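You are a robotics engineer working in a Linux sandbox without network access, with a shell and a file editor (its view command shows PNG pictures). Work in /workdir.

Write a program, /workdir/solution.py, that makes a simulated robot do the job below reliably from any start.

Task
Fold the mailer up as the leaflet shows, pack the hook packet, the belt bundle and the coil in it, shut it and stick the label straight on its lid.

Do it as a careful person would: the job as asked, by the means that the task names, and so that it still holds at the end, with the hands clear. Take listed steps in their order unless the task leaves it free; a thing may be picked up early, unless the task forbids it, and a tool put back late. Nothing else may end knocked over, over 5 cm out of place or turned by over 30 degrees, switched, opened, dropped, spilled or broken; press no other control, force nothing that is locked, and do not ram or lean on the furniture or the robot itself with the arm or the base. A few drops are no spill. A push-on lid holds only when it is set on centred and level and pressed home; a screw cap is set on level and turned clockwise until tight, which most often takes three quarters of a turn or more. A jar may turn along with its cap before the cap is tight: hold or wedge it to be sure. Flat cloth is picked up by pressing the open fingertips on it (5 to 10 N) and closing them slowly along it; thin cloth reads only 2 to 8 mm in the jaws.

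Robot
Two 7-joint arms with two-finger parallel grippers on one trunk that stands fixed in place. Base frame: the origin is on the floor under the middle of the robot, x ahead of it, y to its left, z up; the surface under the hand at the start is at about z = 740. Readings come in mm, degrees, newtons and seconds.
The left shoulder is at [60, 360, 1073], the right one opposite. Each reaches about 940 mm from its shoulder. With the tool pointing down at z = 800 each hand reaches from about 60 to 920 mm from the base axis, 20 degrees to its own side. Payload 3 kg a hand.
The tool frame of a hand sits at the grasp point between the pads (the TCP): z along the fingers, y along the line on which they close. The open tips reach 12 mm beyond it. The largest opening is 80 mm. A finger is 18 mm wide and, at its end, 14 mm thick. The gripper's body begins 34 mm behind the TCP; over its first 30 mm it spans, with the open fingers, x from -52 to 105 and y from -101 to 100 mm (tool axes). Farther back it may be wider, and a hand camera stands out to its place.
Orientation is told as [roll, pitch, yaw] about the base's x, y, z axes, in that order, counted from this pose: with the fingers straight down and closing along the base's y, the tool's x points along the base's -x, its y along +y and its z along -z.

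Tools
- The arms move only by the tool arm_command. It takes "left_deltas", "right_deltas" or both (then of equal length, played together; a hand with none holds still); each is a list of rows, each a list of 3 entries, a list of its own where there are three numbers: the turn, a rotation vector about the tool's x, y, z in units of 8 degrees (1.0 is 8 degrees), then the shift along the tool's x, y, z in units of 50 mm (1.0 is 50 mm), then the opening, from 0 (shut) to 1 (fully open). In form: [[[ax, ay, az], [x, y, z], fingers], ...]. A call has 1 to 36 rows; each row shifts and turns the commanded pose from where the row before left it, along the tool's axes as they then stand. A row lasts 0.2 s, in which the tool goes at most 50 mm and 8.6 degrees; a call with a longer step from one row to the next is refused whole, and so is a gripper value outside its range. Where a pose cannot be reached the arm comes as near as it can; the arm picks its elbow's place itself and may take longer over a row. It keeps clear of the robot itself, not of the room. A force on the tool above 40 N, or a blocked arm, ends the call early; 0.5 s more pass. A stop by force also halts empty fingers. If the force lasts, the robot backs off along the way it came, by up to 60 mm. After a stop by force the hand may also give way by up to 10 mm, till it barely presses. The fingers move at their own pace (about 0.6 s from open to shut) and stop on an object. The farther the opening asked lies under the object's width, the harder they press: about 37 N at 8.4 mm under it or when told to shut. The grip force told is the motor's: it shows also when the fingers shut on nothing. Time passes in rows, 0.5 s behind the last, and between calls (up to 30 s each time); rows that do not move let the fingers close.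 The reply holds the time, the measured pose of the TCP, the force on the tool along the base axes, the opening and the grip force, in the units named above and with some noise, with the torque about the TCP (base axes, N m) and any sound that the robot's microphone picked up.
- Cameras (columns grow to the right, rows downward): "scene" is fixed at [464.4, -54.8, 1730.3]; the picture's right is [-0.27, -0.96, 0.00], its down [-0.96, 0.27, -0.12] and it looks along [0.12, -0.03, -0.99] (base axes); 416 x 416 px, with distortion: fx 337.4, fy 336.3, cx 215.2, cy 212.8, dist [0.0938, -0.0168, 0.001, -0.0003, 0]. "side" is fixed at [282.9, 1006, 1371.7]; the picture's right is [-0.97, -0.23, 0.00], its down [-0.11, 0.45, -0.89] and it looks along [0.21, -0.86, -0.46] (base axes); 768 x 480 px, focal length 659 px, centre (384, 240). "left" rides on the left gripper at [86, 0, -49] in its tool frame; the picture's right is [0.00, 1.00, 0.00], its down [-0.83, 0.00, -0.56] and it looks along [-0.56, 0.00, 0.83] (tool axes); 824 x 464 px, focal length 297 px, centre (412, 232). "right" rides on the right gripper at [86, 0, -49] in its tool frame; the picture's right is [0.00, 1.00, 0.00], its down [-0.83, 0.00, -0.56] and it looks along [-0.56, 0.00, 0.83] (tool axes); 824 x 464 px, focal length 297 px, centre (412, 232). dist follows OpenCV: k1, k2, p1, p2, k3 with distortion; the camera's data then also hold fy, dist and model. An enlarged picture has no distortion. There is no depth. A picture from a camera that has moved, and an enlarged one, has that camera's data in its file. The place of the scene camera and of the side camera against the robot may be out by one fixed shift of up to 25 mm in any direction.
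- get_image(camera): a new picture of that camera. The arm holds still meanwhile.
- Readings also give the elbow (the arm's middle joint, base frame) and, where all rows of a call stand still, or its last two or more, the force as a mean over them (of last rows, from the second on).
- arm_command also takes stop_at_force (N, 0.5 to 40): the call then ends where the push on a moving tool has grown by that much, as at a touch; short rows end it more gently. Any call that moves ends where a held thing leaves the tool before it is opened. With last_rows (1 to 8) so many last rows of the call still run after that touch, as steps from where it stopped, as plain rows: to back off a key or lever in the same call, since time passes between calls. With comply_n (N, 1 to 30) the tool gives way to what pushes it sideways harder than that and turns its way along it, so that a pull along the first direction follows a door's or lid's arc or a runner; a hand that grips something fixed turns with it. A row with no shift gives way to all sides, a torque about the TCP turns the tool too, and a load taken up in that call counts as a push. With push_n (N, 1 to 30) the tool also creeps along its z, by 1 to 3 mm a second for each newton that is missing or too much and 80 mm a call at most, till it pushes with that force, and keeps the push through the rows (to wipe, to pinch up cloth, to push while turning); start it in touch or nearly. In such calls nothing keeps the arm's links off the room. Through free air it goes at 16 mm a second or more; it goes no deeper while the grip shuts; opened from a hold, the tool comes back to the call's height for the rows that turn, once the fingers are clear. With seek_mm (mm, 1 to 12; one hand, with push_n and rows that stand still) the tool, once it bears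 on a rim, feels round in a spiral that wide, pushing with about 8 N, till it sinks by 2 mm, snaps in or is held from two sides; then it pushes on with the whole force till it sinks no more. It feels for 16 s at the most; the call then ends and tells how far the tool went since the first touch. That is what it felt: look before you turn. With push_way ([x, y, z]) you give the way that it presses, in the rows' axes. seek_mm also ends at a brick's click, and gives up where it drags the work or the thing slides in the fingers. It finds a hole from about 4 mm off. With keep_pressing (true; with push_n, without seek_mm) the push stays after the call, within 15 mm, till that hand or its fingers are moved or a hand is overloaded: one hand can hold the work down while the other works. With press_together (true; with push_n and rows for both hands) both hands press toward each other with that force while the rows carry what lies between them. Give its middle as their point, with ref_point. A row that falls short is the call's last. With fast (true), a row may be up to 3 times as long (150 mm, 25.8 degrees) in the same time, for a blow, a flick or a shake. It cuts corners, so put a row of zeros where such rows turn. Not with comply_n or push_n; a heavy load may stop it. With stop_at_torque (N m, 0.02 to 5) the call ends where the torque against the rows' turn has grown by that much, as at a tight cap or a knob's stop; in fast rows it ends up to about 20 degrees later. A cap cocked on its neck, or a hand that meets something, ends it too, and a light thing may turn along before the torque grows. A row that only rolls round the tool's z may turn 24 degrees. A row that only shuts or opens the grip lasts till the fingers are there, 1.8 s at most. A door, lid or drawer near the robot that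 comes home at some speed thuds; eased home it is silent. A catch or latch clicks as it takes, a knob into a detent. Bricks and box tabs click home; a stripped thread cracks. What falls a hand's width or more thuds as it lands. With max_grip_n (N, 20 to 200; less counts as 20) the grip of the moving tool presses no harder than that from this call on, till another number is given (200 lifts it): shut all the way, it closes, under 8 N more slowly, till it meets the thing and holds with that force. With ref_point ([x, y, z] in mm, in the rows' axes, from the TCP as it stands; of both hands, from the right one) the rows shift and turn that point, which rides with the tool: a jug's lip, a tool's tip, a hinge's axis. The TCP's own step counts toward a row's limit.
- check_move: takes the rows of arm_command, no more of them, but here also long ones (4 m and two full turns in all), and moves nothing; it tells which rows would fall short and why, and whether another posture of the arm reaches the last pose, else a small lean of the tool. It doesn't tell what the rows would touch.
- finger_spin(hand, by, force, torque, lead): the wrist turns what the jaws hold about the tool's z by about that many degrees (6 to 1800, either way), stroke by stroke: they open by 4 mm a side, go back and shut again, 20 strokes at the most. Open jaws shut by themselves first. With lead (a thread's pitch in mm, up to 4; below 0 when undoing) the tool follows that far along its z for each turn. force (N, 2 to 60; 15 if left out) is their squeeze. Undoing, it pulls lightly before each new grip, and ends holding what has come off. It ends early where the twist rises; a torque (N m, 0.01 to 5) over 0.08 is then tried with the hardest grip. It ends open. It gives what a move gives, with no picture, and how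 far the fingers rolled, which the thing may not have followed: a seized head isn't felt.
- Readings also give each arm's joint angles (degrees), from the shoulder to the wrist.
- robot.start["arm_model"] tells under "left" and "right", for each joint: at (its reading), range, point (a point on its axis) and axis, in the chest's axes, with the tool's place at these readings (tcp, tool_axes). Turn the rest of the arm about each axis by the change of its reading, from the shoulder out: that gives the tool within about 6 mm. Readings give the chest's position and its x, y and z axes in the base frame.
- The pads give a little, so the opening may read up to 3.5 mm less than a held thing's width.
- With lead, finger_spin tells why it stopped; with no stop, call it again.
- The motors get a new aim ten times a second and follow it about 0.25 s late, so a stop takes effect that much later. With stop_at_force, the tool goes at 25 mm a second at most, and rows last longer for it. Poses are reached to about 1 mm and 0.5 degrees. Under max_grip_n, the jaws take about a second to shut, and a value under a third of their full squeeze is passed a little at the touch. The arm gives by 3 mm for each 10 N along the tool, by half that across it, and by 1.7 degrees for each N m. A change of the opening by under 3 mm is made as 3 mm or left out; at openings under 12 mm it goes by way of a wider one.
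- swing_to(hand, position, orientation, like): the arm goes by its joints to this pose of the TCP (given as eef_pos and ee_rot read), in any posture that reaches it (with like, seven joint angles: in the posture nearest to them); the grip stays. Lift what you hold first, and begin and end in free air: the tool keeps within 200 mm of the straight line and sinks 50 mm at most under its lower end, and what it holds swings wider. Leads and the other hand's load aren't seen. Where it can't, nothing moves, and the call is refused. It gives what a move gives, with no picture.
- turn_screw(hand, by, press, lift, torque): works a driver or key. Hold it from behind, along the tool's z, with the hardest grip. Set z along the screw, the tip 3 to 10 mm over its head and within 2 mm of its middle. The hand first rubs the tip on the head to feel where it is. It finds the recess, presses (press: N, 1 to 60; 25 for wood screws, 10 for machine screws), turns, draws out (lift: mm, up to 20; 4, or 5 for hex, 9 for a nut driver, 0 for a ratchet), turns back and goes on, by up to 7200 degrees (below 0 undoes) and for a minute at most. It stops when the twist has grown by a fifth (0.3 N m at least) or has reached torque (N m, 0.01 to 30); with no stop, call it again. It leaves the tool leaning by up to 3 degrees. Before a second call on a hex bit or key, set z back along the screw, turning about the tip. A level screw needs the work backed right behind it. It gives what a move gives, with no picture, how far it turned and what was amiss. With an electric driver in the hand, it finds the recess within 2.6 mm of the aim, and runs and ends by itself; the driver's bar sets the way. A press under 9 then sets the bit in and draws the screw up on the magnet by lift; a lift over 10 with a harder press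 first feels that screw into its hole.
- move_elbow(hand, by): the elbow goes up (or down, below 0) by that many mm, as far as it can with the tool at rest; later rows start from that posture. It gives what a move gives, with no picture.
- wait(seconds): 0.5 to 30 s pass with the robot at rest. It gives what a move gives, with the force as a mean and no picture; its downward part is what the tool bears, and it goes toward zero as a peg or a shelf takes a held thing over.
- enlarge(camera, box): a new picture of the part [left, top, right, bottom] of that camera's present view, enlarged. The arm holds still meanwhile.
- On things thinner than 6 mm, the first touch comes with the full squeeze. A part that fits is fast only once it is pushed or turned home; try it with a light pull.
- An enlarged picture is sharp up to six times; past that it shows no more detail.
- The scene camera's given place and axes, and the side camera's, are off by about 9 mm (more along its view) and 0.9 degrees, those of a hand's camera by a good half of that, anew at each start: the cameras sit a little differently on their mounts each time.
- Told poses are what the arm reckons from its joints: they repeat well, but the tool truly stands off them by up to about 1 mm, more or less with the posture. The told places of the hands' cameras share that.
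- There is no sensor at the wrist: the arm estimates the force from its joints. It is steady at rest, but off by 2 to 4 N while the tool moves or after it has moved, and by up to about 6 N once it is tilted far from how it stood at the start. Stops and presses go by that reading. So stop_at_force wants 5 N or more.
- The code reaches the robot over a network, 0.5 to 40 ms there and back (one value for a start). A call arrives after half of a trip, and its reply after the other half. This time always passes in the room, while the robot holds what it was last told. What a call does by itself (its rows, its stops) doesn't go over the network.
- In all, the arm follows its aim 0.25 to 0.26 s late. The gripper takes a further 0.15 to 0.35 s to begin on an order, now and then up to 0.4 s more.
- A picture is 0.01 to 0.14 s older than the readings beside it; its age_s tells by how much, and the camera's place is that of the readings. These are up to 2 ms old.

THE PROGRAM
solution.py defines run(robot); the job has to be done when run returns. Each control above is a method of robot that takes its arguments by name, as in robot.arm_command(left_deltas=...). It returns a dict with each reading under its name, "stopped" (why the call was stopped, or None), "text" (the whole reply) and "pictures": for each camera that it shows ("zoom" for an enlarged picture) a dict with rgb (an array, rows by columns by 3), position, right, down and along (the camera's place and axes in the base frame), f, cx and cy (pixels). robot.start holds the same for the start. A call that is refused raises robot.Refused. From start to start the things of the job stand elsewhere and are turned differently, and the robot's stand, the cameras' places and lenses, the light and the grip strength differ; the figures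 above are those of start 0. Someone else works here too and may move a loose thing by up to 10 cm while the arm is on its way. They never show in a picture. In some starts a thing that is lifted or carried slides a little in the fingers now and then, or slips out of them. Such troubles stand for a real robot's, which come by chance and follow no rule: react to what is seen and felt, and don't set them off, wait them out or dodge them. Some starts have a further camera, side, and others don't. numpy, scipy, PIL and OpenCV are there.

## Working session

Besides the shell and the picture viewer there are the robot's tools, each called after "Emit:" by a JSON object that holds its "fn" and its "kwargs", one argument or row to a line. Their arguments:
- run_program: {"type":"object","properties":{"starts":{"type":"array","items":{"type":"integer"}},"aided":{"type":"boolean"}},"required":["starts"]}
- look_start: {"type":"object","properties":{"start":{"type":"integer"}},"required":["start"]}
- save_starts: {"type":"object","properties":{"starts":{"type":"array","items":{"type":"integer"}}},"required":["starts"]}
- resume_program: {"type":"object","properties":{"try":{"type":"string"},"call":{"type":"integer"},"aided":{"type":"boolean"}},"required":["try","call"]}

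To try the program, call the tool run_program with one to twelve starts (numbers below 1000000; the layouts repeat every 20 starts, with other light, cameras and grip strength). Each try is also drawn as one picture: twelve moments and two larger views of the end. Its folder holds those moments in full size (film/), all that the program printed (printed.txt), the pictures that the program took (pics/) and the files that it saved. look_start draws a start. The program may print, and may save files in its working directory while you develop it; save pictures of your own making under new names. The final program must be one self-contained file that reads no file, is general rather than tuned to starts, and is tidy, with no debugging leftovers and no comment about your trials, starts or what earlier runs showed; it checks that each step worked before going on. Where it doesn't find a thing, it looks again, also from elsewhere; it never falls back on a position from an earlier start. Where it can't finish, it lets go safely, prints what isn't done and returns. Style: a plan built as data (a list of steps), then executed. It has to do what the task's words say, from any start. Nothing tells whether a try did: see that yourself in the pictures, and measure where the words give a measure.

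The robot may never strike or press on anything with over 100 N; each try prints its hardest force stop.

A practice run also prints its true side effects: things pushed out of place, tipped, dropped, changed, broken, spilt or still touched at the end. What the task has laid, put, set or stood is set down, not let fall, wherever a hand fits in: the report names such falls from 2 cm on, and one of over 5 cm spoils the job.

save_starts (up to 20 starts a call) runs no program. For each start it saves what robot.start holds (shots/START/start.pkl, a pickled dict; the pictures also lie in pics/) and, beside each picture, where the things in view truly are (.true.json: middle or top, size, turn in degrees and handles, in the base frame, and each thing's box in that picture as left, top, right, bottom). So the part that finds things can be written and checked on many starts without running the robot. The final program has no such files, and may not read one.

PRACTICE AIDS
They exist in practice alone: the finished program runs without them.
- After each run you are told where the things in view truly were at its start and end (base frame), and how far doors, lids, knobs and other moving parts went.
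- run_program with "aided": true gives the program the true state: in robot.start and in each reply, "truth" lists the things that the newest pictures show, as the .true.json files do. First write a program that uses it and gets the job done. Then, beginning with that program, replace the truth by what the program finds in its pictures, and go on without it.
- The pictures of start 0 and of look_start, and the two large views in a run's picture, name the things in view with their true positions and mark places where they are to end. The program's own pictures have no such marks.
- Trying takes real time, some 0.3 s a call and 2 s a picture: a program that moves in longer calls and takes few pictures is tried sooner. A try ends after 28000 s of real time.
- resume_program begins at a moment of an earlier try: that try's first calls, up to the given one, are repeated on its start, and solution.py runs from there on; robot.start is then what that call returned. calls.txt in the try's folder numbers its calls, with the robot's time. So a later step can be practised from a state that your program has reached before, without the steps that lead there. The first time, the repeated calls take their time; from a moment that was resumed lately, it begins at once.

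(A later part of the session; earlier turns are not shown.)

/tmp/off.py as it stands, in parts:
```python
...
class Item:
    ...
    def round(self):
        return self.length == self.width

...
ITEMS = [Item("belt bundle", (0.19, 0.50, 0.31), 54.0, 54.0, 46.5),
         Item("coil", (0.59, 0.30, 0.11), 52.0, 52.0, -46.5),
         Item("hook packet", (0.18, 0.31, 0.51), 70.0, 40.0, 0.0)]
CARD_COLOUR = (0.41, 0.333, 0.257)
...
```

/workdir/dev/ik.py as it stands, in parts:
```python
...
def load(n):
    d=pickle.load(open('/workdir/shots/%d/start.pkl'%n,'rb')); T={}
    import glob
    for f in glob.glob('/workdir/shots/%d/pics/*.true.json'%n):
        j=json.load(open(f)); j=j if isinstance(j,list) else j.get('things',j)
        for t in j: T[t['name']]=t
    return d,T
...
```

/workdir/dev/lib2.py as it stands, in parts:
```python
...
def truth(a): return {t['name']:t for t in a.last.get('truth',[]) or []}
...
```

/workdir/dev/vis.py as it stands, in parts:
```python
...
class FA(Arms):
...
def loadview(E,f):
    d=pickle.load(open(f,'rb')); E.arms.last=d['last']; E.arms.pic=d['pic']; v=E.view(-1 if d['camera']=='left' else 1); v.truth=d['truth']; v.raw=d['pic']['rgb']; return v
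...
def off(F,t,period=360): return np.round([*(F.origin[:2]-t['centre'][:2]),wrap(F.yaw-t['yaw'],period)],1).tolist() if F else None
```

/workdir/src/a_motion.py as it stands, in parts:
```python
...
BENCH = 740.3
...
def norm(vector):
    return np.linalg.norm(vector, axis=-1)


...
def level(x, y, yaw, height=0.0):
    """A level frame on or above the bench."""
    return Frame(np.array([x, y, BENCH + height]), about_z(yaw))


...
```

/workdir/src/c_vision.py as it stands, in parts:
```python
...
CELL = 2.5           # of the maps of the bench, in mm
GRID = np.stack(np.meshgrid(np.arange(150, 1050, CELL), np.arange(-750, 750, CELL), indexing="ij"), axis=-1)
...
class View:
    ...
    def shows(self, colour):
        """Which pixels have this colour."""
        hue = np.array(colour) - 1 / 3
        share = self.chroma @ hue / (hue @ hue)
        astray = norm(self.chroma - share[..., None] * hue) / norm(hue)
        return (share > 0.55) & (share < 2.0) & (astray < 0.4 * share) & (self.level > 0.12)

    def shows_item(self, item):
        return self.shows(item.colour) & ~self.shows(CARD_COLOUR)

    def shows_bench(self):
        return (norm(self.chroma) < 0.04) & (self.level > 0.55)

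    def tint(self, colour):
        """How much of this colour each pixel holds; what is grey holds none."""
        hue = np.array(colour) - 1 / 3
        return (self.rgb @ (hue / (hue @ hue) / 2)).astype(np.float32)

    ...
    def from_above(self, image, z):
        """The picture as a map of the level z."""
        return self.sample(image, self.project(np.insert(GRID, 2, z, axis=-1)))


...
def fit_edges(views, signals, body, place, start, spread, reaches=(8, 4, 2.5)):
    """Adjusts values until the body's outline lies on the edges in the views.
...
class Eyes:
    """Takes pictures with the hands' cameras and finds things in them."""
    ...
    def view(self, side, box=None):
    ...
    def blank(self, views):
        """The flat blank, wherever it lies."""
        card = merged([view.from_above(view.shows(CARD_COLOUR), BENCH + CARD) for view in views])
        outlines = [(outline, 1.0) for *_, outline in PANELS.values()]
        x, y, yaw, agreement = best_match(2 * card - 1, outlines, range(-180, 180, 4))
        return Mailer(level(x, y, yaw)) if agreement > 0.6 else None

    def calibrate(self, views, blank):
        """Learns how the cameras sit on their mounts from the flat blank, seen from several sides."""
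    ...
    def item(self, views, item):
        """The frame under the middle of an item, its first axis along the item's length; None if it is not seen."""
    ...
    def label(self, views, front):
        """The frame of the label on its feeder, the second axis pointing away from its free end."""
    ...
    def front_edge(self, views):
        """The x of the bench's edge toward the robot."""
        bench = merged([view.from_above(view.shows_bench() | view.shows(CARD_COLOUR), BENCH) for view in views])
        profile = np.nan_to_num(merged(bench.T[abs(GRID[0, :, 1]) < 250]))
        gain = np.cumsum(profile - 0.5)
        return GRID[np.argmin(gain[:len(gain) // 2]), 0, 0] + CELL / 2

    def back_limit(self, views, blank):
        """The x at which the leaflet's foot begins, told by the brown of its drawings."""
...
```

```bash
cd /workdir && grep -H "^edge" runs/07[6-9]*/log.txt runs/08*/log.txt | sed 's/runs\///; s/\/log.txt:/ /; s/np.int64//g; s/np.float64//g'; cat src/c_vision.py
```

```text
076_start0 edge 321.25 back 842.5 spot ((480), 30) mount {-1: [-1.7, 0.9, 2.9, 0.7, 0.0, 0.0], 1: [-4.8, 7.5, 1.6, 0.2, 0.3, -0.2]}
076_start11 edge 271.25 back 745.0 spot ((480), 190) mount {-1: [-2.5, -0.3, 6.6, 0.3, 0.2, 0.0], 1: [-2.8, -1.8, 4.6, 0.0, -1.0, -0.1]}
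076_start2 edge 218.75 back 722.5 spot ((480), 170) mount {-1: [6.0, -3.3, -0.2, -0.2, 0.2, -0.7], 1: [1.8, -1.7, -0.3, 0.7, -0.2, 0.2]}
076_start8 edge 221.25 back 785.0 spot ((480), 0) mount {-1: [1.5, 5.9, 2.3, 0.4, -0.9, -0.2], 1: [0.6, 0.5, -4.3, -0.3, 0.2, 0.5]}
077_start14 edge 318.75 back 817.5 spot ((480), 70) mount {-1: [-1.4, 0.3, -0.0, 0.0, -0.0, 0.7], 1: [0.7, 0.3, -0.0, -0.4, -1.0, -0.2]}
077_start5 edge 321.25 back 785.0 spot ((480), 40) mount {-1: [2.7, 1.3, -12.9, 0.6, 0.0, 0.4], 1: [-0.2, 3.6, -0.0, 0.3, -0.3, 0.6]}
077_start8 edge 221.25 back 785.0 spot ((480), 0) mount {-1: [1.7, 6.2, 2.2, 0.4, -0.9, -0.2], 1: [0.5, 0.4, -4.3, -0.4, 0.2, 0.5]}
078_start11 edge 271.25 back 895.0 spot ((480), 190) mount {-1: [-2.5, -0.3, 6.6, 0.3, 0.2, 0.0], 1: [-2.8, -1.7, 4.5, 0.0, -1.0, -0.1]}
078_start13 edge 221.25 back 770.0 spot ((480), 10) mount {-1: [0.9, 1.5, -1.5, -0.5, 0.4, 0.1], 1: [1.5, 2.8, -1.7, 0.3, 0.4, 0.4]}
078_start7 edge 368.75 back 840.0 spot ((483.75), 0) mount {-1: [1.5, -1.2, -7.8, -0.3, -0.1, -0.1], 1: [-0.2, 2.5, -8.4, 0.4, 0.1, 0.1]}
078_start8 edge 221.25 back 785.0 spot ((480), 0) mount {-1: [1.6, 6.0, 2.3, 0.4, -0.9, -0.2], 1: [0.6, 0.5, -4.3, -0.3, 0.2, 0.6]}
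079_start22 edge 221.25 back 722.5 spot ((480), 170) mount {-1: [4.1, -0.8, 6.9, -0.6, 0.4, 0.2], 1: [4.6, -2.4, -12.1, -0.4, 0.4, -0.4]}
079_start29 edge 271.25 back 745.0 spot ((480), 190) mount {-1: [4.4, -2.9, 0.6, -0.2, -0.2, -0.1], 1: [4.4, -1.9, -5.5, 0.5, -0.4, 0.4]}
079_start34 edge 318.75 back 817.5 spot ((480), 70) mount {-1: [-2.1, 0.3, -1.4, 0.3, -0.1, 0.0], 1: [-0.7, 5.6, 3.8, -0.1, -0.0, 0.2]}
079_start35 edge 223.75 back 737.5 spot ((480), 60) mount {-1: [-4.5, -4.0, -3.8, 0.2, -0.2, -0.6], 1: [2.3, -0.8, 5.7, 0.1, 0.5, -0.0]}
080_start21 edge 271.25 back 750.0 spot ((480), 0) mount {-1: [-1.8, -1.8, 1.1, -0.7, -0.4, 0.1], 1: [-2.1, -6.8, 6.9, 0.1, 0.2, -0.3]}
080_start22 edge 221.25 back 722.5 spot ((510), 180) mount {-1: [3.6, -0.4, 6.6, -0.5, 0.4, 0.2], 1: [4.6, -2.5, -12.1, -0.4, 0.4, -0.4]}
080_start23 edge 318.75 back 900.0 spot ((470), 30) mount {-1: [2.2, 3.2, 1.4, 0.4, 0.2, 0.1], 1: [0.2, 3.7, 4.0, -0.6, -0.1, -0.2]}
080_start24 edge 321.25 back 862.5 spot ((480), 0) mount {-1: [4.0, -0.2, -11.7, 0.1, 0.3, 0.3], 1: [-0.4, 3.8, -7.4, 0.0, -0.0, -0.1]}
080_start31 edge 271.25 back 760.0 spot ((490), 190) mount {-1: [-1.1, -0.4, 4.8, 0.1, -0.2, -0.3], 1: [0.6, 1.8, -1.5, 0.5, -0.0, 0.1]}
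080_start32 edge 321.25 back 772.5 spot ((530), 170) mount {-1: [-1.4, 1.2, -9.5, -0.3, 0.2, -0.6], 1: [-1.6, -1.7, -1.3, -0.3, 0.4, -0.5]}
080_start34 edge 318.75 back 817.5 spot ((480), 70) mount {-1: [-2.0, 0.2, -1.4, 0.3, -0.1, 0.0], 1: [-0.8, 5.8, 3.7, -0.1, -0.0, 0.2]}
080_start36 edge 368.75 back 887.5 spot ((503.75), 130) mount {-1: [0.4, -1.2, 1.1, 0.0, -0.1, -0.1], 1: [-1.2, -3.2, 6.8, 0.1, 0.6, 0.4]}
083_start23 edge 321.25 back 900.0 spot ((470), 30) mount {-1: [2.2, 3.4, 1.4, 0.4, 0.2, 0.1], 1: [0.3, 3.6, 4.1, -0.6, -0.1, -0.2]}
083_start25 edge 318.75 back 785.0 spot ((480), 40) mount {-1: [2.0, 3.8, 2.2, -0.1, -0.5, 0.1], 1: [3.1, -5.1, -9.9, 0.0, 0.6, -0.3]}
083_start26 edge 271.25 back 790.0 spot ((480), 80) mount {-1: [0.3, 1.3, -0.1, -0.1, 0.1, 0.1], 1: [4.3, -0.8, 5.9, -0.1, -0.5, -0.0]}
083_start30 edge 221.25 back 775.0 spot ((460), 30) mount {-1: [3.0, -3.6, 3.3, -0.7, -0.2, 0.1], 1: [-0.9, 0.2, 4.0, 0.4, -0.2, -0.2]}
083_start37 edge 268.75 back 760.0 spot ((480), 80) mount {-1: [5.0, 0.7, 19.7, -0.1, 0.8, -0.3], 1: [4.1, 6.0, -1.9, -0.4, 0.4, -0.6]}
083_start38 edge 366.25 back 822.5 spot ((481.25), 50) mount {-1: [5.5, -0.8, -7.6, -0.8, -0.1, 0.1], 1: [1.7, -0.3, 3.9, -0.1, -0.3, 0.2]}
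083_start39 edge 321.25 back 897.5 spot ((480), 0) mount {-1: [-7.3, -4.7, 2.7, -0.1, 0.1, 0.0], 1: [-0.9, -5.5, 9.7, -0.1, -0.3, -0.0]}
083_start40 edge 321.25 back 842.5 spot ((480), 30) mount {-1: [-2.0, 2.8, 8.9, -0.2, -0.2, -0.1], 1: [3.6, -0.1, -0.6, -0.4, 0.4, 0.6]}
083_start44 edge 321.25 back 867.5 spot ((480), 0) mount {-1: [2.9, -1.6, -8.8, 0.1, 0.3, -0.1], 1: [0.4, -4.9, -5.3, -0.0, 0.2, 0.2]}
083_start47 edge 371.25 back 842.5 spot ((486.25), 0) mount {-1: [4.2, -4.4, 11.4, -0.2, -0.2, -0.3], 1: [-1.7, 5.0, -4.3, -0.4, 0.0, 0.2]}
083_start48 edge 221.25 back 787.5 spot ((480), 0) mount {-1: [-1.1, 2.3, -3.2, 0.3, 0.1, 0.2], 1: [2.2, -2.1, -3.5, -0.1, 0.0, -0.3]}
083_start53 edge 221.25 back 722.5 spot ((470), 10) mount {-1: [-4.0, -1.9, 12.7, 0.6, 0.1, 0.1], 1: [5.3, 0.2, 12.8, 0.5, 0.1, 0.4]}


# ---------------------------------------------------------------- pictures

CELL = 2.5           # of the maps of the bench, in mm
GRID = np.stack(np.meshgrid(np.arange(150, 1050, CELL), np.arange(-750, 750, CELL), indexing="ij"), axis=-1)
SMALL = 3            # outlines are compared in pictures shrunk by this much


def box_points(*spans):
    return np.stack(np.meshgrid(*[np.linspace(low, high, 4) for low, high in spans]), axis=-1).reshape(-1, 3)


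def hand_parts(gap):
    """The fingers, body and camera of a hand as clouds of points in its tool frame."""
    finger = [box_points((-10, 10), (gap / 2 - 1, gap / 2 + 15), (-7, 13)),
              box_points((-11, 11), (gap / 2 + 2, gap / 2 + 27), (-36, -5))]
    return finger + [part * [1, -1, 1] for part in finger] + [
        box_points((-32, 32), (-103, 103), (-102, -34)),
        box_points((-55, 55), (-55, 55), (-300, -45)),
        box_points((60, 106), (-16, 16), (-130, -35))]


class View:
    """A picture from a hand's camera, balanced so that the bench is white."""

    def __init__(self, picture, side, cast, mount, robot_parts):
        self.side, self.focal, self.centre = side, picture["f"], np.array([picture["cx"], picture["cy"]]) - 0.5
        axes = np.column_stack([picture[name] for name in ("right", "down", "along")])
        self.told = Frame(np.array(picture["position"], float), Rotation.from_matrix(axes).as_matrix())
        self.remount(mount)
        rgb = np.asarray(picture["rgb"], np.float32) / cast
        if "dist" in picture:
            lens = np.array([[self.focal, 0, self.centre[0]], [0, picture["fy"], self.centre[1]], [0, 0, 1]])
            rgb = cv2.undistort(rgb, lens, np.array(picture["dist"]), None, np.where(np.diag([0, 1, 0]), self.focal, lens))
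        smooth = cv2.GaussianBlur(rgb, (0, 0), 1.0)
        self.chroma = smooth / (smooth.sum(axis=-1, keepdims=True) + 1e-3) - 1 / 3
        white = np.percentile(smooth.mean(axis=-1)[norm(self.chroma) < 0.04], 80)
        self.rgb = (rgb / white).astype(np.float32)
        self.level = (smooth.mean(axis=-1) / white).astype(np.float32)
        self.clear = 1 - self.covered(robot_parts, 1)

    def remount(self, mount):
        """Corrects the camera's place by a shift and a rotation vector in its own axes."""
        self.frame = Frame(self.told.point(mount[:3]), self.told.axes @ turn(mount[3:]))

    def project(self, points):
        local = self.frame.local(points)
        return self.centre + self.focal * local[..., :2] / np.maximum(local[..., 2:], 1.0)

    def hull(self, points):
        """The outline in the picture of what lies ahead of the camera of a convex cloud."""
        points = points[self.frame.local(points)[:, 2] > 15]
        return cv2.convexHull(self.project(points).astype(np.float32))[:, 0] if len(points) > 2 else np.empty((0, 2))

    def covered(self, clouds, shrink):
        mask = np.zeros(np.array(self.level.shape) // shrink, np.uint8)
        for hull in filter(len, map(self.hull, clouds)):
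            cv2.fillConvexPoly(mask, np.round(((hull + 0.5) / shrink - 0.5) * 16).astype(np.int32), 1, shift=4)
        return mask

    def shows(self, colour):
        """Which pixels have this colour."""
        hue = np.array(colour) - 1 / 3
        share = self.chroma @ hue / (hue @ hue)
        astray = norm(self.chroma - share[..., None] * hue) / norm(hue)
        return (share > 0.55) & (share < 2.0) & (astray < 0.4 * share) & (self.level > 0.12)

    def shows_item(self, item):
        return self.shows(item.colour) & ~self.shows(CARD_COLOUR)

    def shows_bench(self):
        return (norm(self.chroma) < 0.04) & (self.level > 0.55)

    def tint(self, colour):
        """How much of this colour each pixel holds; what is grey holds none."""
        hue = np.array(colour) - 1 / 3
        return (self.rgb @ (hue / (hue @ hue) / 2)).astype(np.float32)

    def sample(self, image, pixels):
        """The picture's values at these pixels; not a number outside it and where the robot is in the way."""
        image = np.where(self.clear, image, np.nan).astype(np.float32)
        return cv2.remap(image, pixels.astype(np.float32), None, cv2.INTER_LINEAR, borderValue=np.nan)

    def from_above(self, image, z):
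        """The picture as a map of the level z."""
        return self.sample(image, self.project(np.insert(GRID, 2, z, axis=-1)))


def merged(maps):
    """The mean of several maps where any of them has a value."""
    count = np.isfinite(maps).sum(axis=0)
    return np.where(count > 0, np.nansum(maps, axis=0) / np.maximum(count, 1), np.nan).astype(np.float32)


def best_match(evidence, weights, yaws):
    """Slides and turns a pattern of (outline, weight) over a map; gives x, y, yaw and the mean agreement."""
    half = int(max(norm(np.array(outline)).max() for outline, _ in weights) / CELL) + 1
    best = (-np.inf,)
    for yaw in yaws:
        pattern = np.zeros((2 * half + 1, 2 * half + 1), np.float32)
        for outline, weight in weights:
            cells = np.array(outline) @ about_z(yaw)[:2, :2].T / CELL + half
            cv2.fillPoly(pattern, [np.round(cells[:, ::-1]).astype(np.int32)], weight)
        score = cv2.filter2D(np.nan_to_num(evidence), -1, pattern, borderType=cv2.BORDER_CONSTANT) / abs(pattern).sum()
        cell = np.unravel_index(score.argmax(), score.shape)
        best = max(best, (score[cell], *GRID[cell], yaw))
    return (*best[1:], best[0])


# ---------------------------------------------------------------- fitting outlines

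def silhouette(view, body, slabs):
    """The rim points that lie on the body's outline in a view: their numbers, pixels and outward normals."""
    pixels = view.project(body.rim_points(slabs))
    ahead = view.project(body.rim_points(slabs, 1.0)) - pixels
    across = ahead[:, ::-1] * [1, -1] / np.maximum(norm(ahead), 1e-6)[:, None]
    normals = np.stack([across, -across])
    probes = pixels + np.multiply.outer([0.1, 2.0, 4.0], normals)
    free = np.ones(probes.shape[:-1], bool)
    for index, (corners, slab) in enumerate(zip(body.corners, slabs)):
        if body.dark_edges:
            face = body.thickness * (slab.local(view.frame.origin)[2] > 0)
            corners = corners[corners[:, 2] == face]
            free &= (body.owner != index) | (body.rim[:, 2] == face)
        hull = view.hull(slab.point(corners))
        if len(hull) > 2:
            outward = (np.roll(hull, -1, axis=0) - hull)[:, ::-1] * [1, -1]
            free &= (probes @ outward.T > (hull * outward).sum(axis=1)).any(axis=-1)
    way, numbers = np.nonzero(free.all(axis=0))
    return numbers, pixels[numbers], normals[way, numbers]


def find_edges(view, signal, pixels, normals, reach):
    """How far along each normal the signal falls off; gives that, which points could be seen, and which had an edge."""
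    steps = np.arange(-reach - 2, reach + 2.1, 0.5)
    profile = view.sample(signal, pixels[:, None] + steps[:, None] * normals[:, None])
    seen = np.isfinite(profile).all(axis=1)
    profile = np.nan_to_num(profile)
    inside, outside, steps = profile[:, :-6], profile[:, 6:], steps[3:-3]
    fall, rows = inside - outside, np.arange(len(pixels))
    at = 1 + np.argmax((fall * (outside < 0.6 * inside) / (1 + 0.5 * (steps / reach) ** 2))[:, 1:-1], axis=1)
    before, peak, after = (fall[rows, at + k] for k in (-1, 0, 1))
    offset = steps[at] + 0.5 * np.clip((after - before) / np.maximum(4 * peak - 2 * before - 2 * after, 1e-6), -1, 1)
    return offset, seen, seen & (peak > 0.17) & (outside[rows, at] < 0.6 * inside[rows, at])


def fit_edges(views, signals, body, place, start, spread, reaches=(8, 4, 2.5)):
    """Adjusts values until the body's outline lies on the edges in the views.

    place(values) gives the body's slabs, and spread how far each value is likely to be from its start.
    Gives the values and the share of the visible outline that lies on an edge."""
    values = start = np.array(start, float)
    for reach in reaches:
        slabs, targets, visible = place(values), [], 0
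        for view, signal in zip(views, signals):
            numbers, pixels, normals = silhouette(view, body, slabs)
            if len(numbers):
                offset, seen, found = find_edges(view, signal, pixels, normals, reach)
                visible += seen.sum()
                targets.append((view, numbers[found], normals[found], ((pixels * normals).sum(axis=1) + offset)[found]))

        def misses(trial):
            points = body.rim_points(place(trial))
            return np.concatenate([(view.project(points[numbers]) * normals).sum(axis=1) - line
                                   for view, numbers, normals, line in targets] + [(trial - start) / spread])

        values = least_squares(misses, values, loss="soft_l1", f_scale=reach / 8, x_scale=spread, max_nfev=15).x
    return values, (abs(misses(values)[:-len(values)]) < 1.5).sum() / max(visible, 30)


def fit_areas(views, colour, body, place, start, spread):
    """Searches value by value for the outline that covers most of the colour and least else."""
    evidence = [cv2.resize(np.float32((2 * view.shows(colour) - 1) * view.clear), None, fx=1 / SMALL, fy=1 / SMALL,
                           interpolation=cv2.INTER_AREA) for view in views]

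    def score(trial):
        clouds = [slab.point(corners) for corners, slab in zip(body.corners, place(trial))]
        masks = [view.covered(clouds, SMALL) for view in views]
        return (sum((mask * shown[:len(mask), :mask.shape[1]]).sum() for mask, shown in zip(masks, evidence))
                - 8 * (((trial - start) / spread) ** 2).sum())

    values = start = np.array(start, float)
    for scale in (1.0, 0.5, 0.25, 0.12):
        for step in np.diag(np.array(spread) * scale):
            values = max((values + k * step for k in (0, -1, 1, -2, 2)), key=score)
    return values


# ---------------------------------------------------------------- finding things

class Eyes:
    """Takes pictures with the hands' cameras and finds things in them."""

    def __init__(self, arms):
        self.arms = arms
        self.mount = {side: np.zeros(6) for side in HANDS}
        self.cast = {}

    def view(self, side, box=None):
        picture = self.arms.picture(HANDS[side], box)
        if side not in self.cast:
            rgb = np.asarray(picture["rgb"], np.float32).reshape(-1, 3)
            pale = (rgb.sum(axis=1) > np.median(rgb.sum(axis=1))) & (rgb.min(axis=1) > 0.72 * rgb.max(axis=1))
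            self.cast[side] = np.median(rgb[pale], axis=0)
        parts = [Frame(*self.arms.pose(hand)).point(part) for hand in HANDS
                 for part in hand_parts(self.arms.width(hand))[:4 if hand == side else None]]
        return View(picture, side, self.cast[side], self.mount[side], parts)

    def blank(self, views):
        """The flat blank, wherever it lies."""
        card = merged([view.from_above(view.shows(CARD_COLOUR), BENCH + CARD) for view in views])
        outlines = [(outline, 1.0) for *_, outline in PANELS.values()]
        x, y, yaw, agreement = best_match(2 * card - 1, outlines, range(-180, 180, 4))
        return Mailer(level(x, y, yaw)) if agreement > 0.6 else None

    def calibrate(self, views, blank):
        """Learns how the cameras sit on their mounts from the flat blank, seen from several sides."""
        def place(values):
            self.mount = {LEFT: values[3:9], RIGHT: values[9:]}
            for view in views:
                view.remount(self.mount[view.side])
            return Mailer(level(*values[:3])).slabs()

        start = [*blank.frame.origin[:2], blank.frame.yaw, *self.mount[LEFT], *self.mount[RIGHT]]
        values, share = fit_edges(views, [view.tint(CARD_COLOUR) for view in views], BLANK, place, start,
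                                  [20, 20, 5] + [3, 3, 3, 0.4, 0.4, 0.4] * 2, (16, 10, 6, 4, 2.5, 2.5))
        place(values)
        return Mailer(level(*values[:3])) if share > 0.7 else None

    def mailer(self, views, guess, doubts, shift=6.0):
        """The mailer near a guess, with the creases in doubts free by about so many degrees; and how well it fits."""
        def state(values):
            return Mailer(level(*values[:3]), {**guess.folds, **dict(zip(doubts, values[3:]))})

        def place(values):
            return state(values).slabs()

        start = [*guess.frame.origin[:2], guess.frame.yaw, *[guess.angle(crease) for crease in doubts]]
        spread = [shift, shift, shift / 3, *doubts.values()]
        refine = partial(fit_edges, views, [view.tint(CARD_COLOUR) for view in views], BLANK, place,
                         fit_areas(views, CARD_COLOUR, BLANK, place, start, spread))
        values, share = refine(spread)
        if doubts:
            stiff, stiff_share = refine(spread[:3] + [0.05] * len(doubts))
            if stiff_share > share + 0.02:
                values, share = stiff, stiff_share
        return state(values), share

    def item(self, views, item):
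        """The frame under the middle of an item, its first axis along the item's length; None if it is not seen."""
        z, found = BENCH + ITEM_HEIGHT / 2, []
        for view in views:
            colour = view.from_above(view.shows_item(item), z)
            ground = view.from_above(view.shows_bench() | view.shows(CARD_COLOUR), z)
            joined = cv2.morphologyEx(np.uint8(colour > 0.5), cv2.MORPH_CLOSE, np.ones((11, 11), np.uint8))
            for blob in cv2.findContours(joined, cv2.RETR_EXTERNAL, cv2.CHAIN_APPROX_NONE)[0]:
                (column, row), sides, angle = cv2.minAreaRect(blob)
                middle = GRID[0, 0] + CELL * np.array([row, column])
                ring = abs(norm(GRID - middle) - 0.5 * item.length - 25) < CELL
                misfit = norm(CELL * np.sort(sides) - [item.width, item.length])
                if misfit < 24 and np.nansum(ground[ring]) > 0.5 * max(np.isfinite(ground[ring]).sum(), 0.3 * ring.sum()):
                    found.append((misfit, *middle, (90 if sides[0] > sides[1] else 0) - angle))
        if not found:
            return None
        values, share = fit_edges(views, [view.tint(item.colour) for view in views], item.body,
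                                  lambda trial: [level(*trial)], min(found)[1:], [8, 8, 15], (6, 4, 2.5))
        return level(*values) if share > 0.3 else None

    def contents(self, view, box):
        """The items of which a fair part shows on the floor of the box."""
        floor = (abs(box.local(np.insert(GRID, 2, BENCH, axis=-1))[..., :2]) < (94, 54)).all(axis=-1)
        return {item for item in ITEMS if CELL ** 2 * np.nansum(
            view.from_above(view.shows_item(item), BENCH + ITEM_HEIGHT)[floor]) > 0.15 * item.length * item.width}

    def label(self, views, front):
        """The frame of the label on its feeder, the second axis pointing away from its free end."""
        light = merged([view.from_above(view.level, BENCH + LABEL_HEIGHT) for view in views])
        evidence = np.where(GRID[..., 0] > front, np.clip((light - 0.6) / 0.25, -1, 1), 0).astype(np.float32)
        pattern = [(both_halves([(52, -12), (52, 85)]), -0.6), (rectangle(30, 45), 1.0)]
        *start, agreement = best_match(evidence, pattern, range(-180, 180, 5))
        values, share = fit_edges(views, [view.level - 0.3 for view in views], LABEL,
                                  lambda trial: [level(*trial, LABEL_HEIGHT)], start, [8, 8, 6], (6, 4, 2.5))
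        return level(*values, LABEL_HEIGHT) if agreement > 0.55 and share > 0.35 else None

    def label_on(self, views, lid):
        """The label's u, v and turn against a frame on the lid; None if it is not there."""
        def place(values):
            return [Frame(lid.point((*values[:2], 0)), lid.axes @ about_z(values[2]))]

        values, share = fit_edges(views, [1 - view.tint(CARD_COLOUR) for view in views], LABEL, place,
                                  np.zeros(3), [8, 8, 6], (12, 8, 4, 2.5))
        return values if share > 0.5 else None

    def bare(self, views):
        """The map of where nothing lies on the bench."""
        return np.any([view.from_above(view.shows_bench(), BENCH) > 0.5 for view in views], axis=0)

    def front_edge(self, views):
        """The x of the bench's edge toward the robot."""
        bench = merged([view.from_above(view.shows_bench() | view.shows(CARD_COLOUR), BENCH) for view in views])
        profile = np.nan_to_num(merged(bench.T[abs(GRID[0, :, 1]) < 250]))
        gain = np.cumsum(profile - 0.5)
        return GRID[np.argmin(gain[:len(gain) // 2]), 0, 0] + CELL / 2

    def back_limit(self, views, blank):
        """The x at which the leaflet's foot begins, told by the brown of its drawings."""
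        brown = np.uint8(np.any([view.from_above(view.shows(CARD_COLOUR), BENCH) > 0.5 for view in views], axis=0))
        for corners, slab in zip(BLANK.corners, blank.slabs()):
            cells = (slab.point(corners)[:, :2] - GRID[0, 0]) / CELL
            hull = cv2.convexHull(np.round(cells[:, ::-1]).astype(np.int32))
            cv2.polylines(cv2.fillConvexPoly(brown, hull, 0), [hull], True, 0, 7)
        drawn = cv2.morphologyEx(brown, cv2.MORPH_OPEN, np.ones((5, 5), np.uint8)) > 0
        return np.min(GRID[drawn & (GRID[..., 0] > 600), 0], initial=GRID[-1, 0, 0]) - 30
```

```bash
cd /workdir && cat dev/vis.py | head -60; cat dev/off.sh; ls runs/083_start53 runs/083_start53/film; ls runs/083_start53/v | head -24
```

```text
import pickle,glob,time
from PIL import Image
class FA(Arms):
    def __init__(s): s.last={}
    def picture(s,camera,box=None): return s.pic
def loadview(E,f):
    d=pickle.load(open(f,'rb')); E.arms.last=d['last']; E.arms.pic=d['pic']; v=E.view(-1 if d['camera']=='left' else 1); v.truth=d['truth']; v.raw=d['pic']['rgb']; return v
def draw(v,body,slabs,im=None,k=2):
    im=cv2.resize(v.raw,None,fx=k,fy=k,interpolation=cv2.INTER_CUBIC) if im is None else im
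    for p in silhouette(v,body,slabs)[1]: cv2.circle(im,tuple(np.round((p+.5)*k-.5).astype(int).tolist()),1,(255,0,255),-1)
    return im
def off(F,t,period=360): return np.round([*(F.origin[:2]-t['centre'][:2]),wrap(F.yaw-t['yaw'],period)],1).tolist() if F else None
#!/bin/bash
cd /workdir; cat src/a_motion.py src/b_model.py dev/coll.py "$@" - > /tmp/off.py; python3 /tmp/off.py
runs/083_start53:
calls.txt
film
film.png
log.txt
moves.pkl
pics
printed.txt
s0.pkl
s1.pkl
s2.pkl
solution.py
v

runs/083_start53/film:
00_0s.png
01_38s.png
02_86s.png
03_110s.png
04_132s.png
05_158s.png
06_189s.png
07_223s.png
08_263s.png
09_293s.png
10_346s.png
11_385s.png
0002.pkl
0003.pkl
0005.pkl
0006.pkl
0008.pkl
0009.pkl
0011.pkl
0012.pkl
0014.pkl
0015.pkl
0017.pkl
0018.pkl
0020.pkl
0021.pkl
0023.pkl
0024.pkl
0026.pkl
0027.pkl
0029.pkl
0030.pkl
0033.pkl
0041.pkl
0042.pkl
0046.pkl
```

```bash
cd /workdir && dev/off.sh src/c_vision.py dev/vis.py <<'E'
E=Eyes(FA())
fs=['runs/083_start53/v/%04d.pkl'%n for n in (2,3,5,6,8,9,11,12,14,15)]
V=[loadview(E,f) for f in fs]
for n in (6,8,10):
    views=V[:n]; b=E.blank(views); t=V[0].truth['mailer']
    print(n,'blank',b and off(b.frame,t))
    if not b: continue
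    m=E.calibrate(views,b); print(' calib',m and off(m.frame,t),{s:np.round(x,1).tolist() for s,x in E.mount.items()})
    if m:
        edge=E.front_edge(views); print(' edge',edge,'back',E.back_limit(views,m),'label',E.label(views,edge) is not None,[E.item(views,i) is not None for i in ITEMS])
brown=np.uint8(np.any([view.from_above(view.shows(CARD_COLOUR), BENCH) > 0.5 for view in V[:6]], axis=0))
rows=[np.hstack([cv2.resize(v.raw,None,fx=.6,fy=.6,interpolation=cv2.INTER_AREA) for v in V[i:i+3]]) for i in (0,3)]
im=np.vstack(rows); b=cv2.cvtColor(brown[::-1,::-1]*255,cv2.COLOR_GRAY2RGB); b=np.pad(b,((0,0),(0,im.shape[1]-b.shape[1]),(0,0)))
Image.fromarray(np.vstack([im,b])).save('dev/t.png')
print([ (k,v.get('centre'),v.get('size')) for k,v in V[-1].truth.items() if 'centre' in v])
E
```

```text
6 blank [3.5, 1.5, 0.0]
 calib [-1.1, 0.1, -0.3] {-1: [-4.0, -2.0, 12.9, 0.5, 0.1, 0.2], 1: [5.3, 0.1, 12.8, 0.5, 0.1, 0.4]}
 edge 221.25 back 722.5 label True [True, True, False]
8 blank [-1.5, -1.0, 0.0]
 calib [-1.2, 0.1, -0.3] {-1: [-3.7, -1.9, 13.0, 0.6, 0.0, 0.2], 1: [5.5, 0.4, 12.5, 0.5, 0.0, 0.4]}
 edge 221.25 back 722.5 label True [True, True, False]
10 blank [-1.5, -1.0, 0.0]
 calib [-1.2, 0.2, -0.3] {-1: [-3.8, -1.9, 13.0, 0.6, 0.1, 0.2], 1: [5.5, 0.7, 12.4, 0.6, 0.0, 0.4]}
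 edge 221.25 back 722.5 label True [True, True, False]
[('mailer', [554.0, 146.0, 741.0], [206.0, 108.0, 3.0]), ('hook packet', [369.0, 350.0, 748.0], [70.0, 40.0, 16.0]), ('belt bundle', [297.0, 188.0, 748.0], [54.0, 54.0, 17.0]), ('coil', [526.0, 366.0, 748.0], [52.0, 52.0, 16.0]), ('label', [576.0, -378.0, 815.0], [60.0, 90.0, 0.0]), ('mailer tuck flap', [658.0, -91.0, 741.0], None), ('mailer lid', [625.0, -14.0, 741.0], None), ('leaflet', [887.0, -31.0, 873.0], [420.0, 193.0, 265.0]), ('mailer front wall', [519.0, 227.0, 741.0], None), ('mailer left front ear', [633.0, 276.0, 741.0], None), ('mailer left lid wing', [732.0, 33.0, 741.0], None), ('mailer back wall', [590.0, 65.0, 741.0], None), ('mailer right lid wing', [517.0, -61.0, 741.0], None), ('mailer left back ear', [703.0, 116.0, 741.0], None), ('mailer right front ear', [406.0, 176.0, 741.0], None), ('label feeder', [614.0, -386.0, 777.0], [120.0, 118.0, 75.0]), ('mailer right outer wall', [428.0, 91.0, 741.0], None), ('mailer left outer wall', [681.0, 202.0, 741.0], None), ('mailer right wall top', [393.0, 76.0, 741.0], None), ('mailer left wall top', [715.0, 217.0, 741.0], None), ('mailer left inner wall', [750.0, 232.0, 741.0], None)]
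```

View /workdir/dev/t.png

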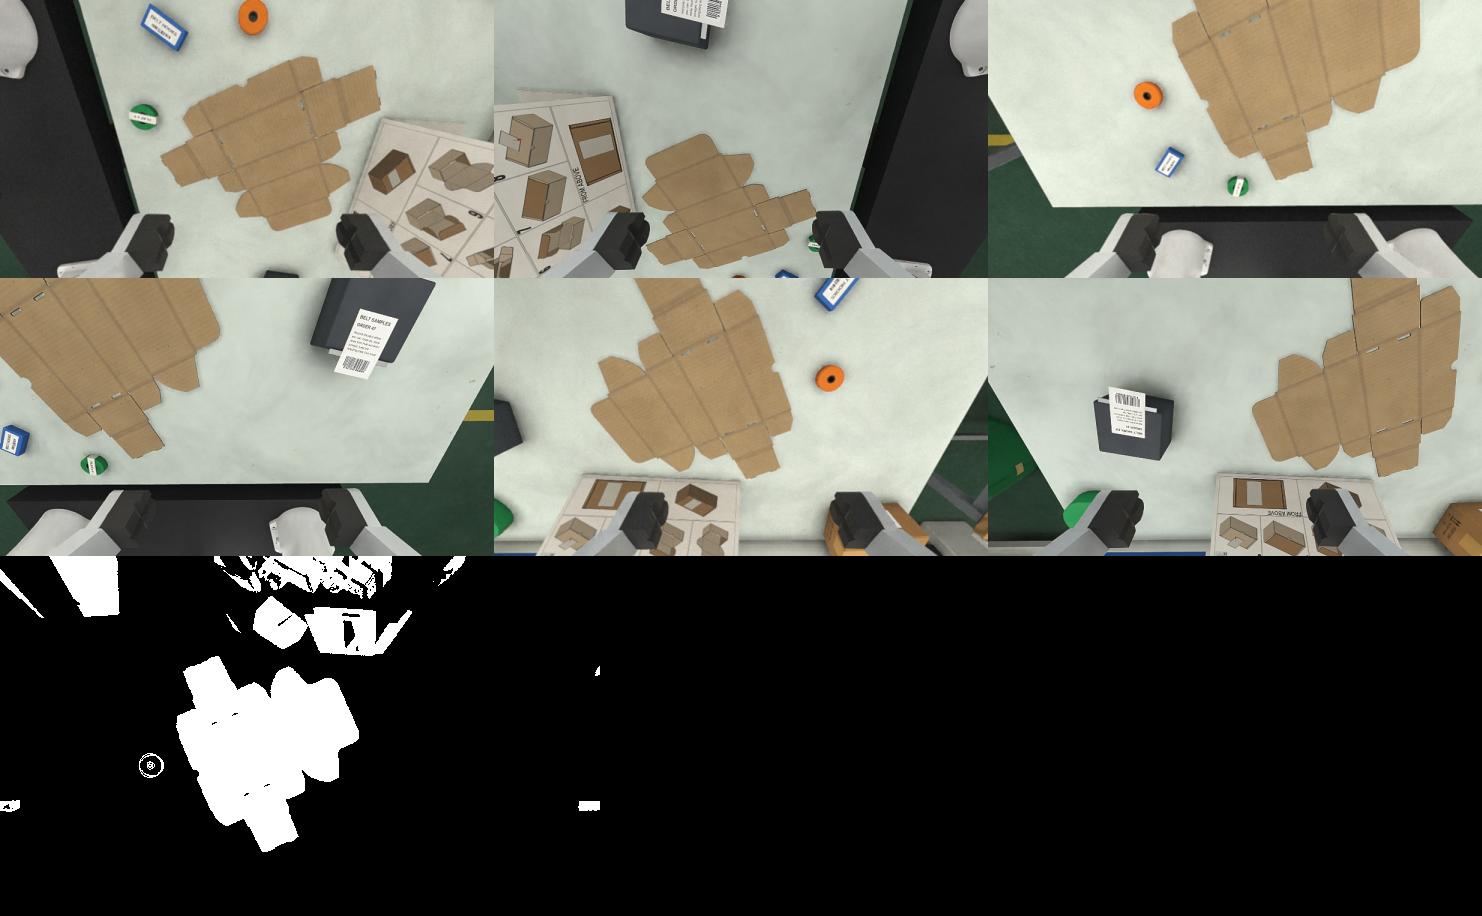

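```bash
cd /workdir && for n in 080_start22 079_start35 083_start30 083_start37; do echo "## $n"; dev/L $n 3 16 170 | sed -E 's/J\[[^]]*\] ?//g' | grep -E "lift_front|fold_front"| head -12; done; cat dev/coll.py | head -30; python3 - <<'E'
import pickle,glob
for f in sorted(glob.glob('runs/08[03]_start*/v/0015.pkl')+glob.glob('runs/08[03]_start*/v/0009.pkl')):
    t=pickle.load(open(f,'rb'))['truth'].get('leaflet')
    if t and '0009' in f: print(f[5:16],t['centre'],t['size'],t.get('yaw'))
E
```

```text
## 080_start22
 55 125.7 lift_front:1205/fold_front L[1,-1,0] w0.0 R[-1,2,1] w79.9 >333,179,742 y-90 t0 
 56 128.3 lift_front:1206/fold_front L[6,1,-2] w0.0 m3 R[-3,0,2] w80.0 m3 >330,178,742 y-90 t0 
 57 130.2 lift_front:1208/fold_front R[-2,1,-1] w80.0 m2 >330,177,768 y-90 t11 ba=3 li=4 fl=2
 58 133.5 lift_front:1210/fold_front L[0,0,-1] w0.0 R[0,0,1] w80.0 >418,176,770 y-89 t11 
 59 135.3 lift_front:1211/fold_front R[0,0,0] w79.9 >420,172,770 y-88 t9 
 60 140.8 lift_front:1212/fold_front R[-1,0,3] w2.8 >400,168,746 y-89 t4 fr=36 li=0
 61 144.5 lift_front:1213/fold_front L[1,-1,-1] w0.0 >400,168,746 y-89 t4 
 62 149.9 fold_front:1228 R[2,1,3] w2.8 >426,167,744 y-90 t3 fr=124
 63 159.4 wait:331/fold_front >426,167,744 y-90 t3 
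 64 162.5 fold_front:1230 R[1,1,0] w2.6 >421,167,746 y-90 t3 fr=77
 65 164.5 leave:327/fold_front R[1,1,0] w39.6 >420,166,742 y-90 t0 fr=73 ba=0
 66 165.8 leave:328/fold_front R[0,2,0] w39.6 >420,166,742 y-90 t0 
## 079_start35
 82 167.6 lift_front:1204/fold_front L[1,-1,0] w0.0 R[0,0,2] w80.0 >337,60,742 y-89 t0 
 83 170.2 lift_front:1205/fold_front L[5,3,-1] w0.0 m3 R[-6,-5,2] w80.0 m3 >335,59,742 y-89 t0 
 84 172.1 lift_front:1207/fold_front R[-7,-2,1] w80.0 m2 >335,59,767 y-89 t11 ba=4 li=5
 85 175.4 lift_front:1209/fold_front L[-1,0,-1] w0.0 R[-3,-1,1] w80.0 >434,57,770 y-89 t11 fl=2
 86 177.1 lift_front:1210/fold_front R[-3,-1,2] w80.0 >436,51,769 y-87 t10 
 87 182.6 lift_front:1211/fold_front R[2,-4,11] w4.5 m2 >422,49,748 y-88 t6 fr=29 ba=6 li=0
 88 186.3 lift_front:1212/fold_front L[0,0,0] w0.0 R[1,-4,11] w3.2 m2 >419,48,746 y-88 t4 fr=35
 89 191.7 fold_front:1227 R[0,-1,3] w2.9 >440,44,744 y-91 t2 fr=125 ba=2
 90 201.2 wait:331/fold_front >440,44,744 y-91 t2 
 91 204.3 fold_front:1229 R[-1,0,1] w2.9 >436,45,745 y-90 t2 fr=78
 92 206.0 leave:327/fold_front R[-1,0,1] w39.8 >436,45,742 y-90 t0 fr=74
 93 207.3 leave:328/fold_front R[-3,-1,1] w39.8 >436,45,742 y-90 t0 
## 083_start30
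 71 174.2 lift_front:1208/fold_front L[0,-1,0] w0.0 R[0,0,0] w80.0 >335,30,742 y-89 t0 
 72 175.3 lift_front:1209/fold_front R[0,1,1] w80.0 >335,30,742 y-89 t0 
 73 179.8 lift_front:1211/fold_front L[6,1,0] w0.0 m3 R[-7,0,0] w80.0 m2 >333,29,742 y-89 t0 
 74 181.7 lift_front:1214/fold_front R[-4,1,0] w80.0 >332,29,767 y-89 t11 ba=4 li=4
 75 185.2 lift_front:1216/fold_front L[0,1,0] w0.0 R[-2,3,-2] w80.0 >457,28,770 y-89 t11 fl=2
 76 186.9 lift_front:1217/fold_front R[-3,2,-1] w80.0 >459,21,769 y-87 t9 
 77 192.3 lift_front:1218/fold_front R[-1,2,2] w2.8 m3 >439,18,746 y-89 t4 fr=37 li=0 stopped in row 23 (right hand): 40N
 78 192.8 lift_front:1218/fold_front L[-1,0,1] w0.0 R[-4,2,0] w2.8 m4 >439,18,746 y-88 t4  stopped in row 1 (right hand): 40N
 79 193.6 lift_front:1218/fold_front L[-1,0,0] w0.0 R[-2,3,-1] w2.8 m4 >440,18,746 y-88 t4  stopped in row 2 (right hand): 40N
## 083_start37
 68 154.5 lift_front:1208/fold_front L[0,0,0] w0.0 R[0,0,2] w79.6 >382,80,742 y-88 t0 
 69 155.7 lift_front:1209/fold_front R[0,-1,1] w79.6 >382,80,742 y-88 t0 
 70 160.2 lift_front:1211/fold_front L[5,2,-1] w0.0 m2 >379,80,742 y-88 t0 
 71 162.2 lift_front:1214/fold_front R[-1,-2,0] w79.9 >379,80,768 y-88 t10 ba=3 li=4 fl=2
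 72 165.5 lift_front:1216/fold_front L[0,1,0] w0.0 R[0,-1,2] w79.6 >458,77,770 y-89 t11 
 73 167.2 lift_front:1217/fold_front R[1,0,2] w79.6 >460,71,769 y-88 t9 
 74 172.8 lift_front:1218/fold_front R[2,0,6] w2.7 >442,66,744 y-89 t3 fr=36 li=0
 75 176.5 lift_front:1219/fold_front L[1,0,-1] w0.0 >442,66,744 y-89 t3 
 76 181.9 fold_front:1234 R[0,1,0] w2.4 >462,64,743 y-90 t1 fr=126
 77 191.4 wait:334/fold_front >462,64,743 y-90 t1 
 78 194.7 fold_front:1236 R[1,1,1] w2.4 >458,65,744 y-90 t1 fr=79 ba=1
 79 196.4 leave:330/fold_front R[1,0,1] w40.5 >477,64,742 y-90 t0 fr=74
# offline clearance check: exec after a_motion+b_model
def _box(x0,x1,y0,y1,z0,z1,d=3.):
    g=np.stack(np.meshgrid(*[np.linspace(a,b,max(2,int(abs(b-a)/d)+1)) for a,b in((x0,x1),(y0,y1),(z0,z1))],indexing='ij'),-1)
    m=np.zeros(g.shape[:3],bool); m[[0,-1]]=m[:,[0,-1]]=m[:,:,[0,-1]]=True
    return g[m]
_fin=np.vstack([_box(-9,9,0,14,-6,12,1.5)]+[_box(-9.5,9.5,0,np.interp(-z,[6,24],[14,26]),z,z,1.5) for z in np.arange(-34,-6,1.5)])
_th=np.radians(np.arange(0,360,5))
_fix={'body':_box(-31,31,-101,101,-100,-34),'block':_box(-50,-24,-18,18,-100,-45),'cam':_box(70,105,-14,14,-75,-36),
 'wrist':np.vstack([np.c_[48*np.cos(_th),48*np.sin(_th),0*_th+z] for z in np.arange(-260,-100,4)])}
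def hand(w,gap):
    P=dict(_fix); P['f+']=_fin+[0,gap/2,0]; P['f-']=(_fin+[0,gap/2,0])*[1,-1,1]
    return {k:p@w.axes.T+w.point for k,p in P.items()}
def pdist(panel,folds,P):
    Rm,sh=folded(panel,folds); q=(P-sh)@Rm; o=np.array(PANELS[panel][3],float); e=np.roll(o,-1,0)-o
    keep=np.all((q[:,:2]>o.min(0)-25)&(q[:,:2]<o.max(0)+25),1)&(abs(q[:,2])<25); q=q[keep]
    if not len(q): return 25
    d=q[:,None,:2]-o; t=np.clip((d*e).sum(-1)/(e*e).sum(-1),0,1); dd=norm(d-t[...,None]*e).min(1)
    cr=((o[:,1]>q[:,None,1])!=(np.roll(o,-1,0)[:,1]>q[:,None,1]))&(d[...,0]<d[...,1]*e[:,0]/np.where(e[:,1]==0,1e-9,e[:,1]))
    ins=cr.sum(1)%2==1; h=np.maximum(abs(q[:,2]-1.5)-1.5,0)
    return np.where(ins,np.where(h==0,-np.minimum(dd,30),h),np.hypot(dd,h)).min()
def clear(w,gap,folds,F=None,lim=8,other=None):
    out=[]; H=hand(w,gap)
    for k,P in H.items():
        if P[:,2].min()-(F.origin[2] if F and F.origin[2]>100 else 0)<lim: out.append('%s/table %.0f'%(k,P[:,2].min()))
        Q=F.local(P) if F else P
        for p in PANELS:
            d=pdist(p,folds,Q)
            if d<lim: out.append('%s/%s %.0f'%(k,p if isinstance(p,str) else p[0].replace(' ','')+'LR'[p[1]>0],d))
    if other:
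        from scipy.spatial import cKDTree
083_start40 [955.0, -102.0, 873.0] [420.0, 193.0, 265.0] -93.0
083_start53 [887.0, -31.0, 873.0] [420.0, 193.0, 265.0] -94.0
```

View /workdir/runs/083_start53/film/07_223s.png

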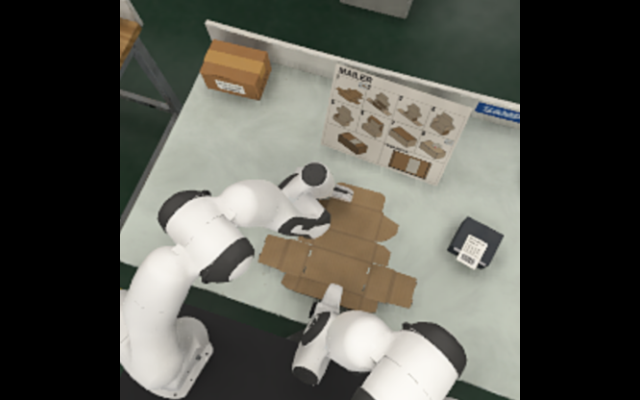

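```bash
cd /workdir && dev/off.sh src/c_vision.py dev/vis.py <<'E'
E=Eyes(FA())
fs=['runs/083_start53/v/%04d.pkl'%n for n in (2,3,5,6,8,9)]
V=[loadview(E,f) for f in fs]
m=E.calibrate(V,E.blank(V)); item=ITEMS[2]; z=BENCH+8; found=[]
for k,view in enumerate(V):
    colour = view.from_above(view.shows_item(item), z)
    ground = view.from_above(view.shows_bench() | view.shows(CARD_COLOUR), z)
    joined = cv2.morphologyEx(np.uint8(colour > 0.5), cv2.MORPH_CLOSE, np.ones((11, 11), np.uint8))
    for blob in cv2.findContours(joined, cv2.RETR_EXTERNAL, cv2.CHAIN_APPROX_NONE)[0]:
        (column, row), sides, angle = cv2.minAreaRect(blob)
        middle = GRID[0, 0] + CELL * np.array([row, column])
        ring = abs(norm(GRID - middle) - 0.5 * item.length - 25) < CELL
        misfit = norm(CELL * np.sort(sides) - [item.width, item.length])
        if misfit<30:
            ok=np.nansum(ground[ring]) > 0.5 * max(np.isfinite(ground[ring]).sum(), 0.3 * ring.sum())
            st=(*middle,(90 if sides[0] > sides[1] else 0) - angle)
            r=fit_edges(V, [v.tint(item.colour) for v in V], item.body, lambda trial: [level(*trial)], st, [8, 8, 15], (6, 4, 2.5))
            print(k,middle.round(),CELL*np.round(sides),round(misfit,1),np.nansum(ground[ring]).round(),np.isfinite(ground[ring]).sum(),ring.sum(),ok,np.round(r[0],1),round(r[1],2))
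E
```

```text
0 [366. 349.] [40. 75.] 4.1 228.0 228 304 True [366.5 349.4 -36. ] 0.9
1 [370. 326.] [70.  37.5] 2.5 180.0 180 300 True [367.4 334.9   2.1] 0.16
2 [366. 349.] [40.  77.5] 6.3 306.0 306 306 True [366.5 349.4 -36. ] 0.88
3 [368. 350.] [50. 85.] 19.1 193.0 193 300 True [366.5 349.4 -36. ] 0.9
4 [372. 346.] [42.5 60. ] 9.6 174.0 174 299 True [366.5 349.4 -36. ] 0.89
```

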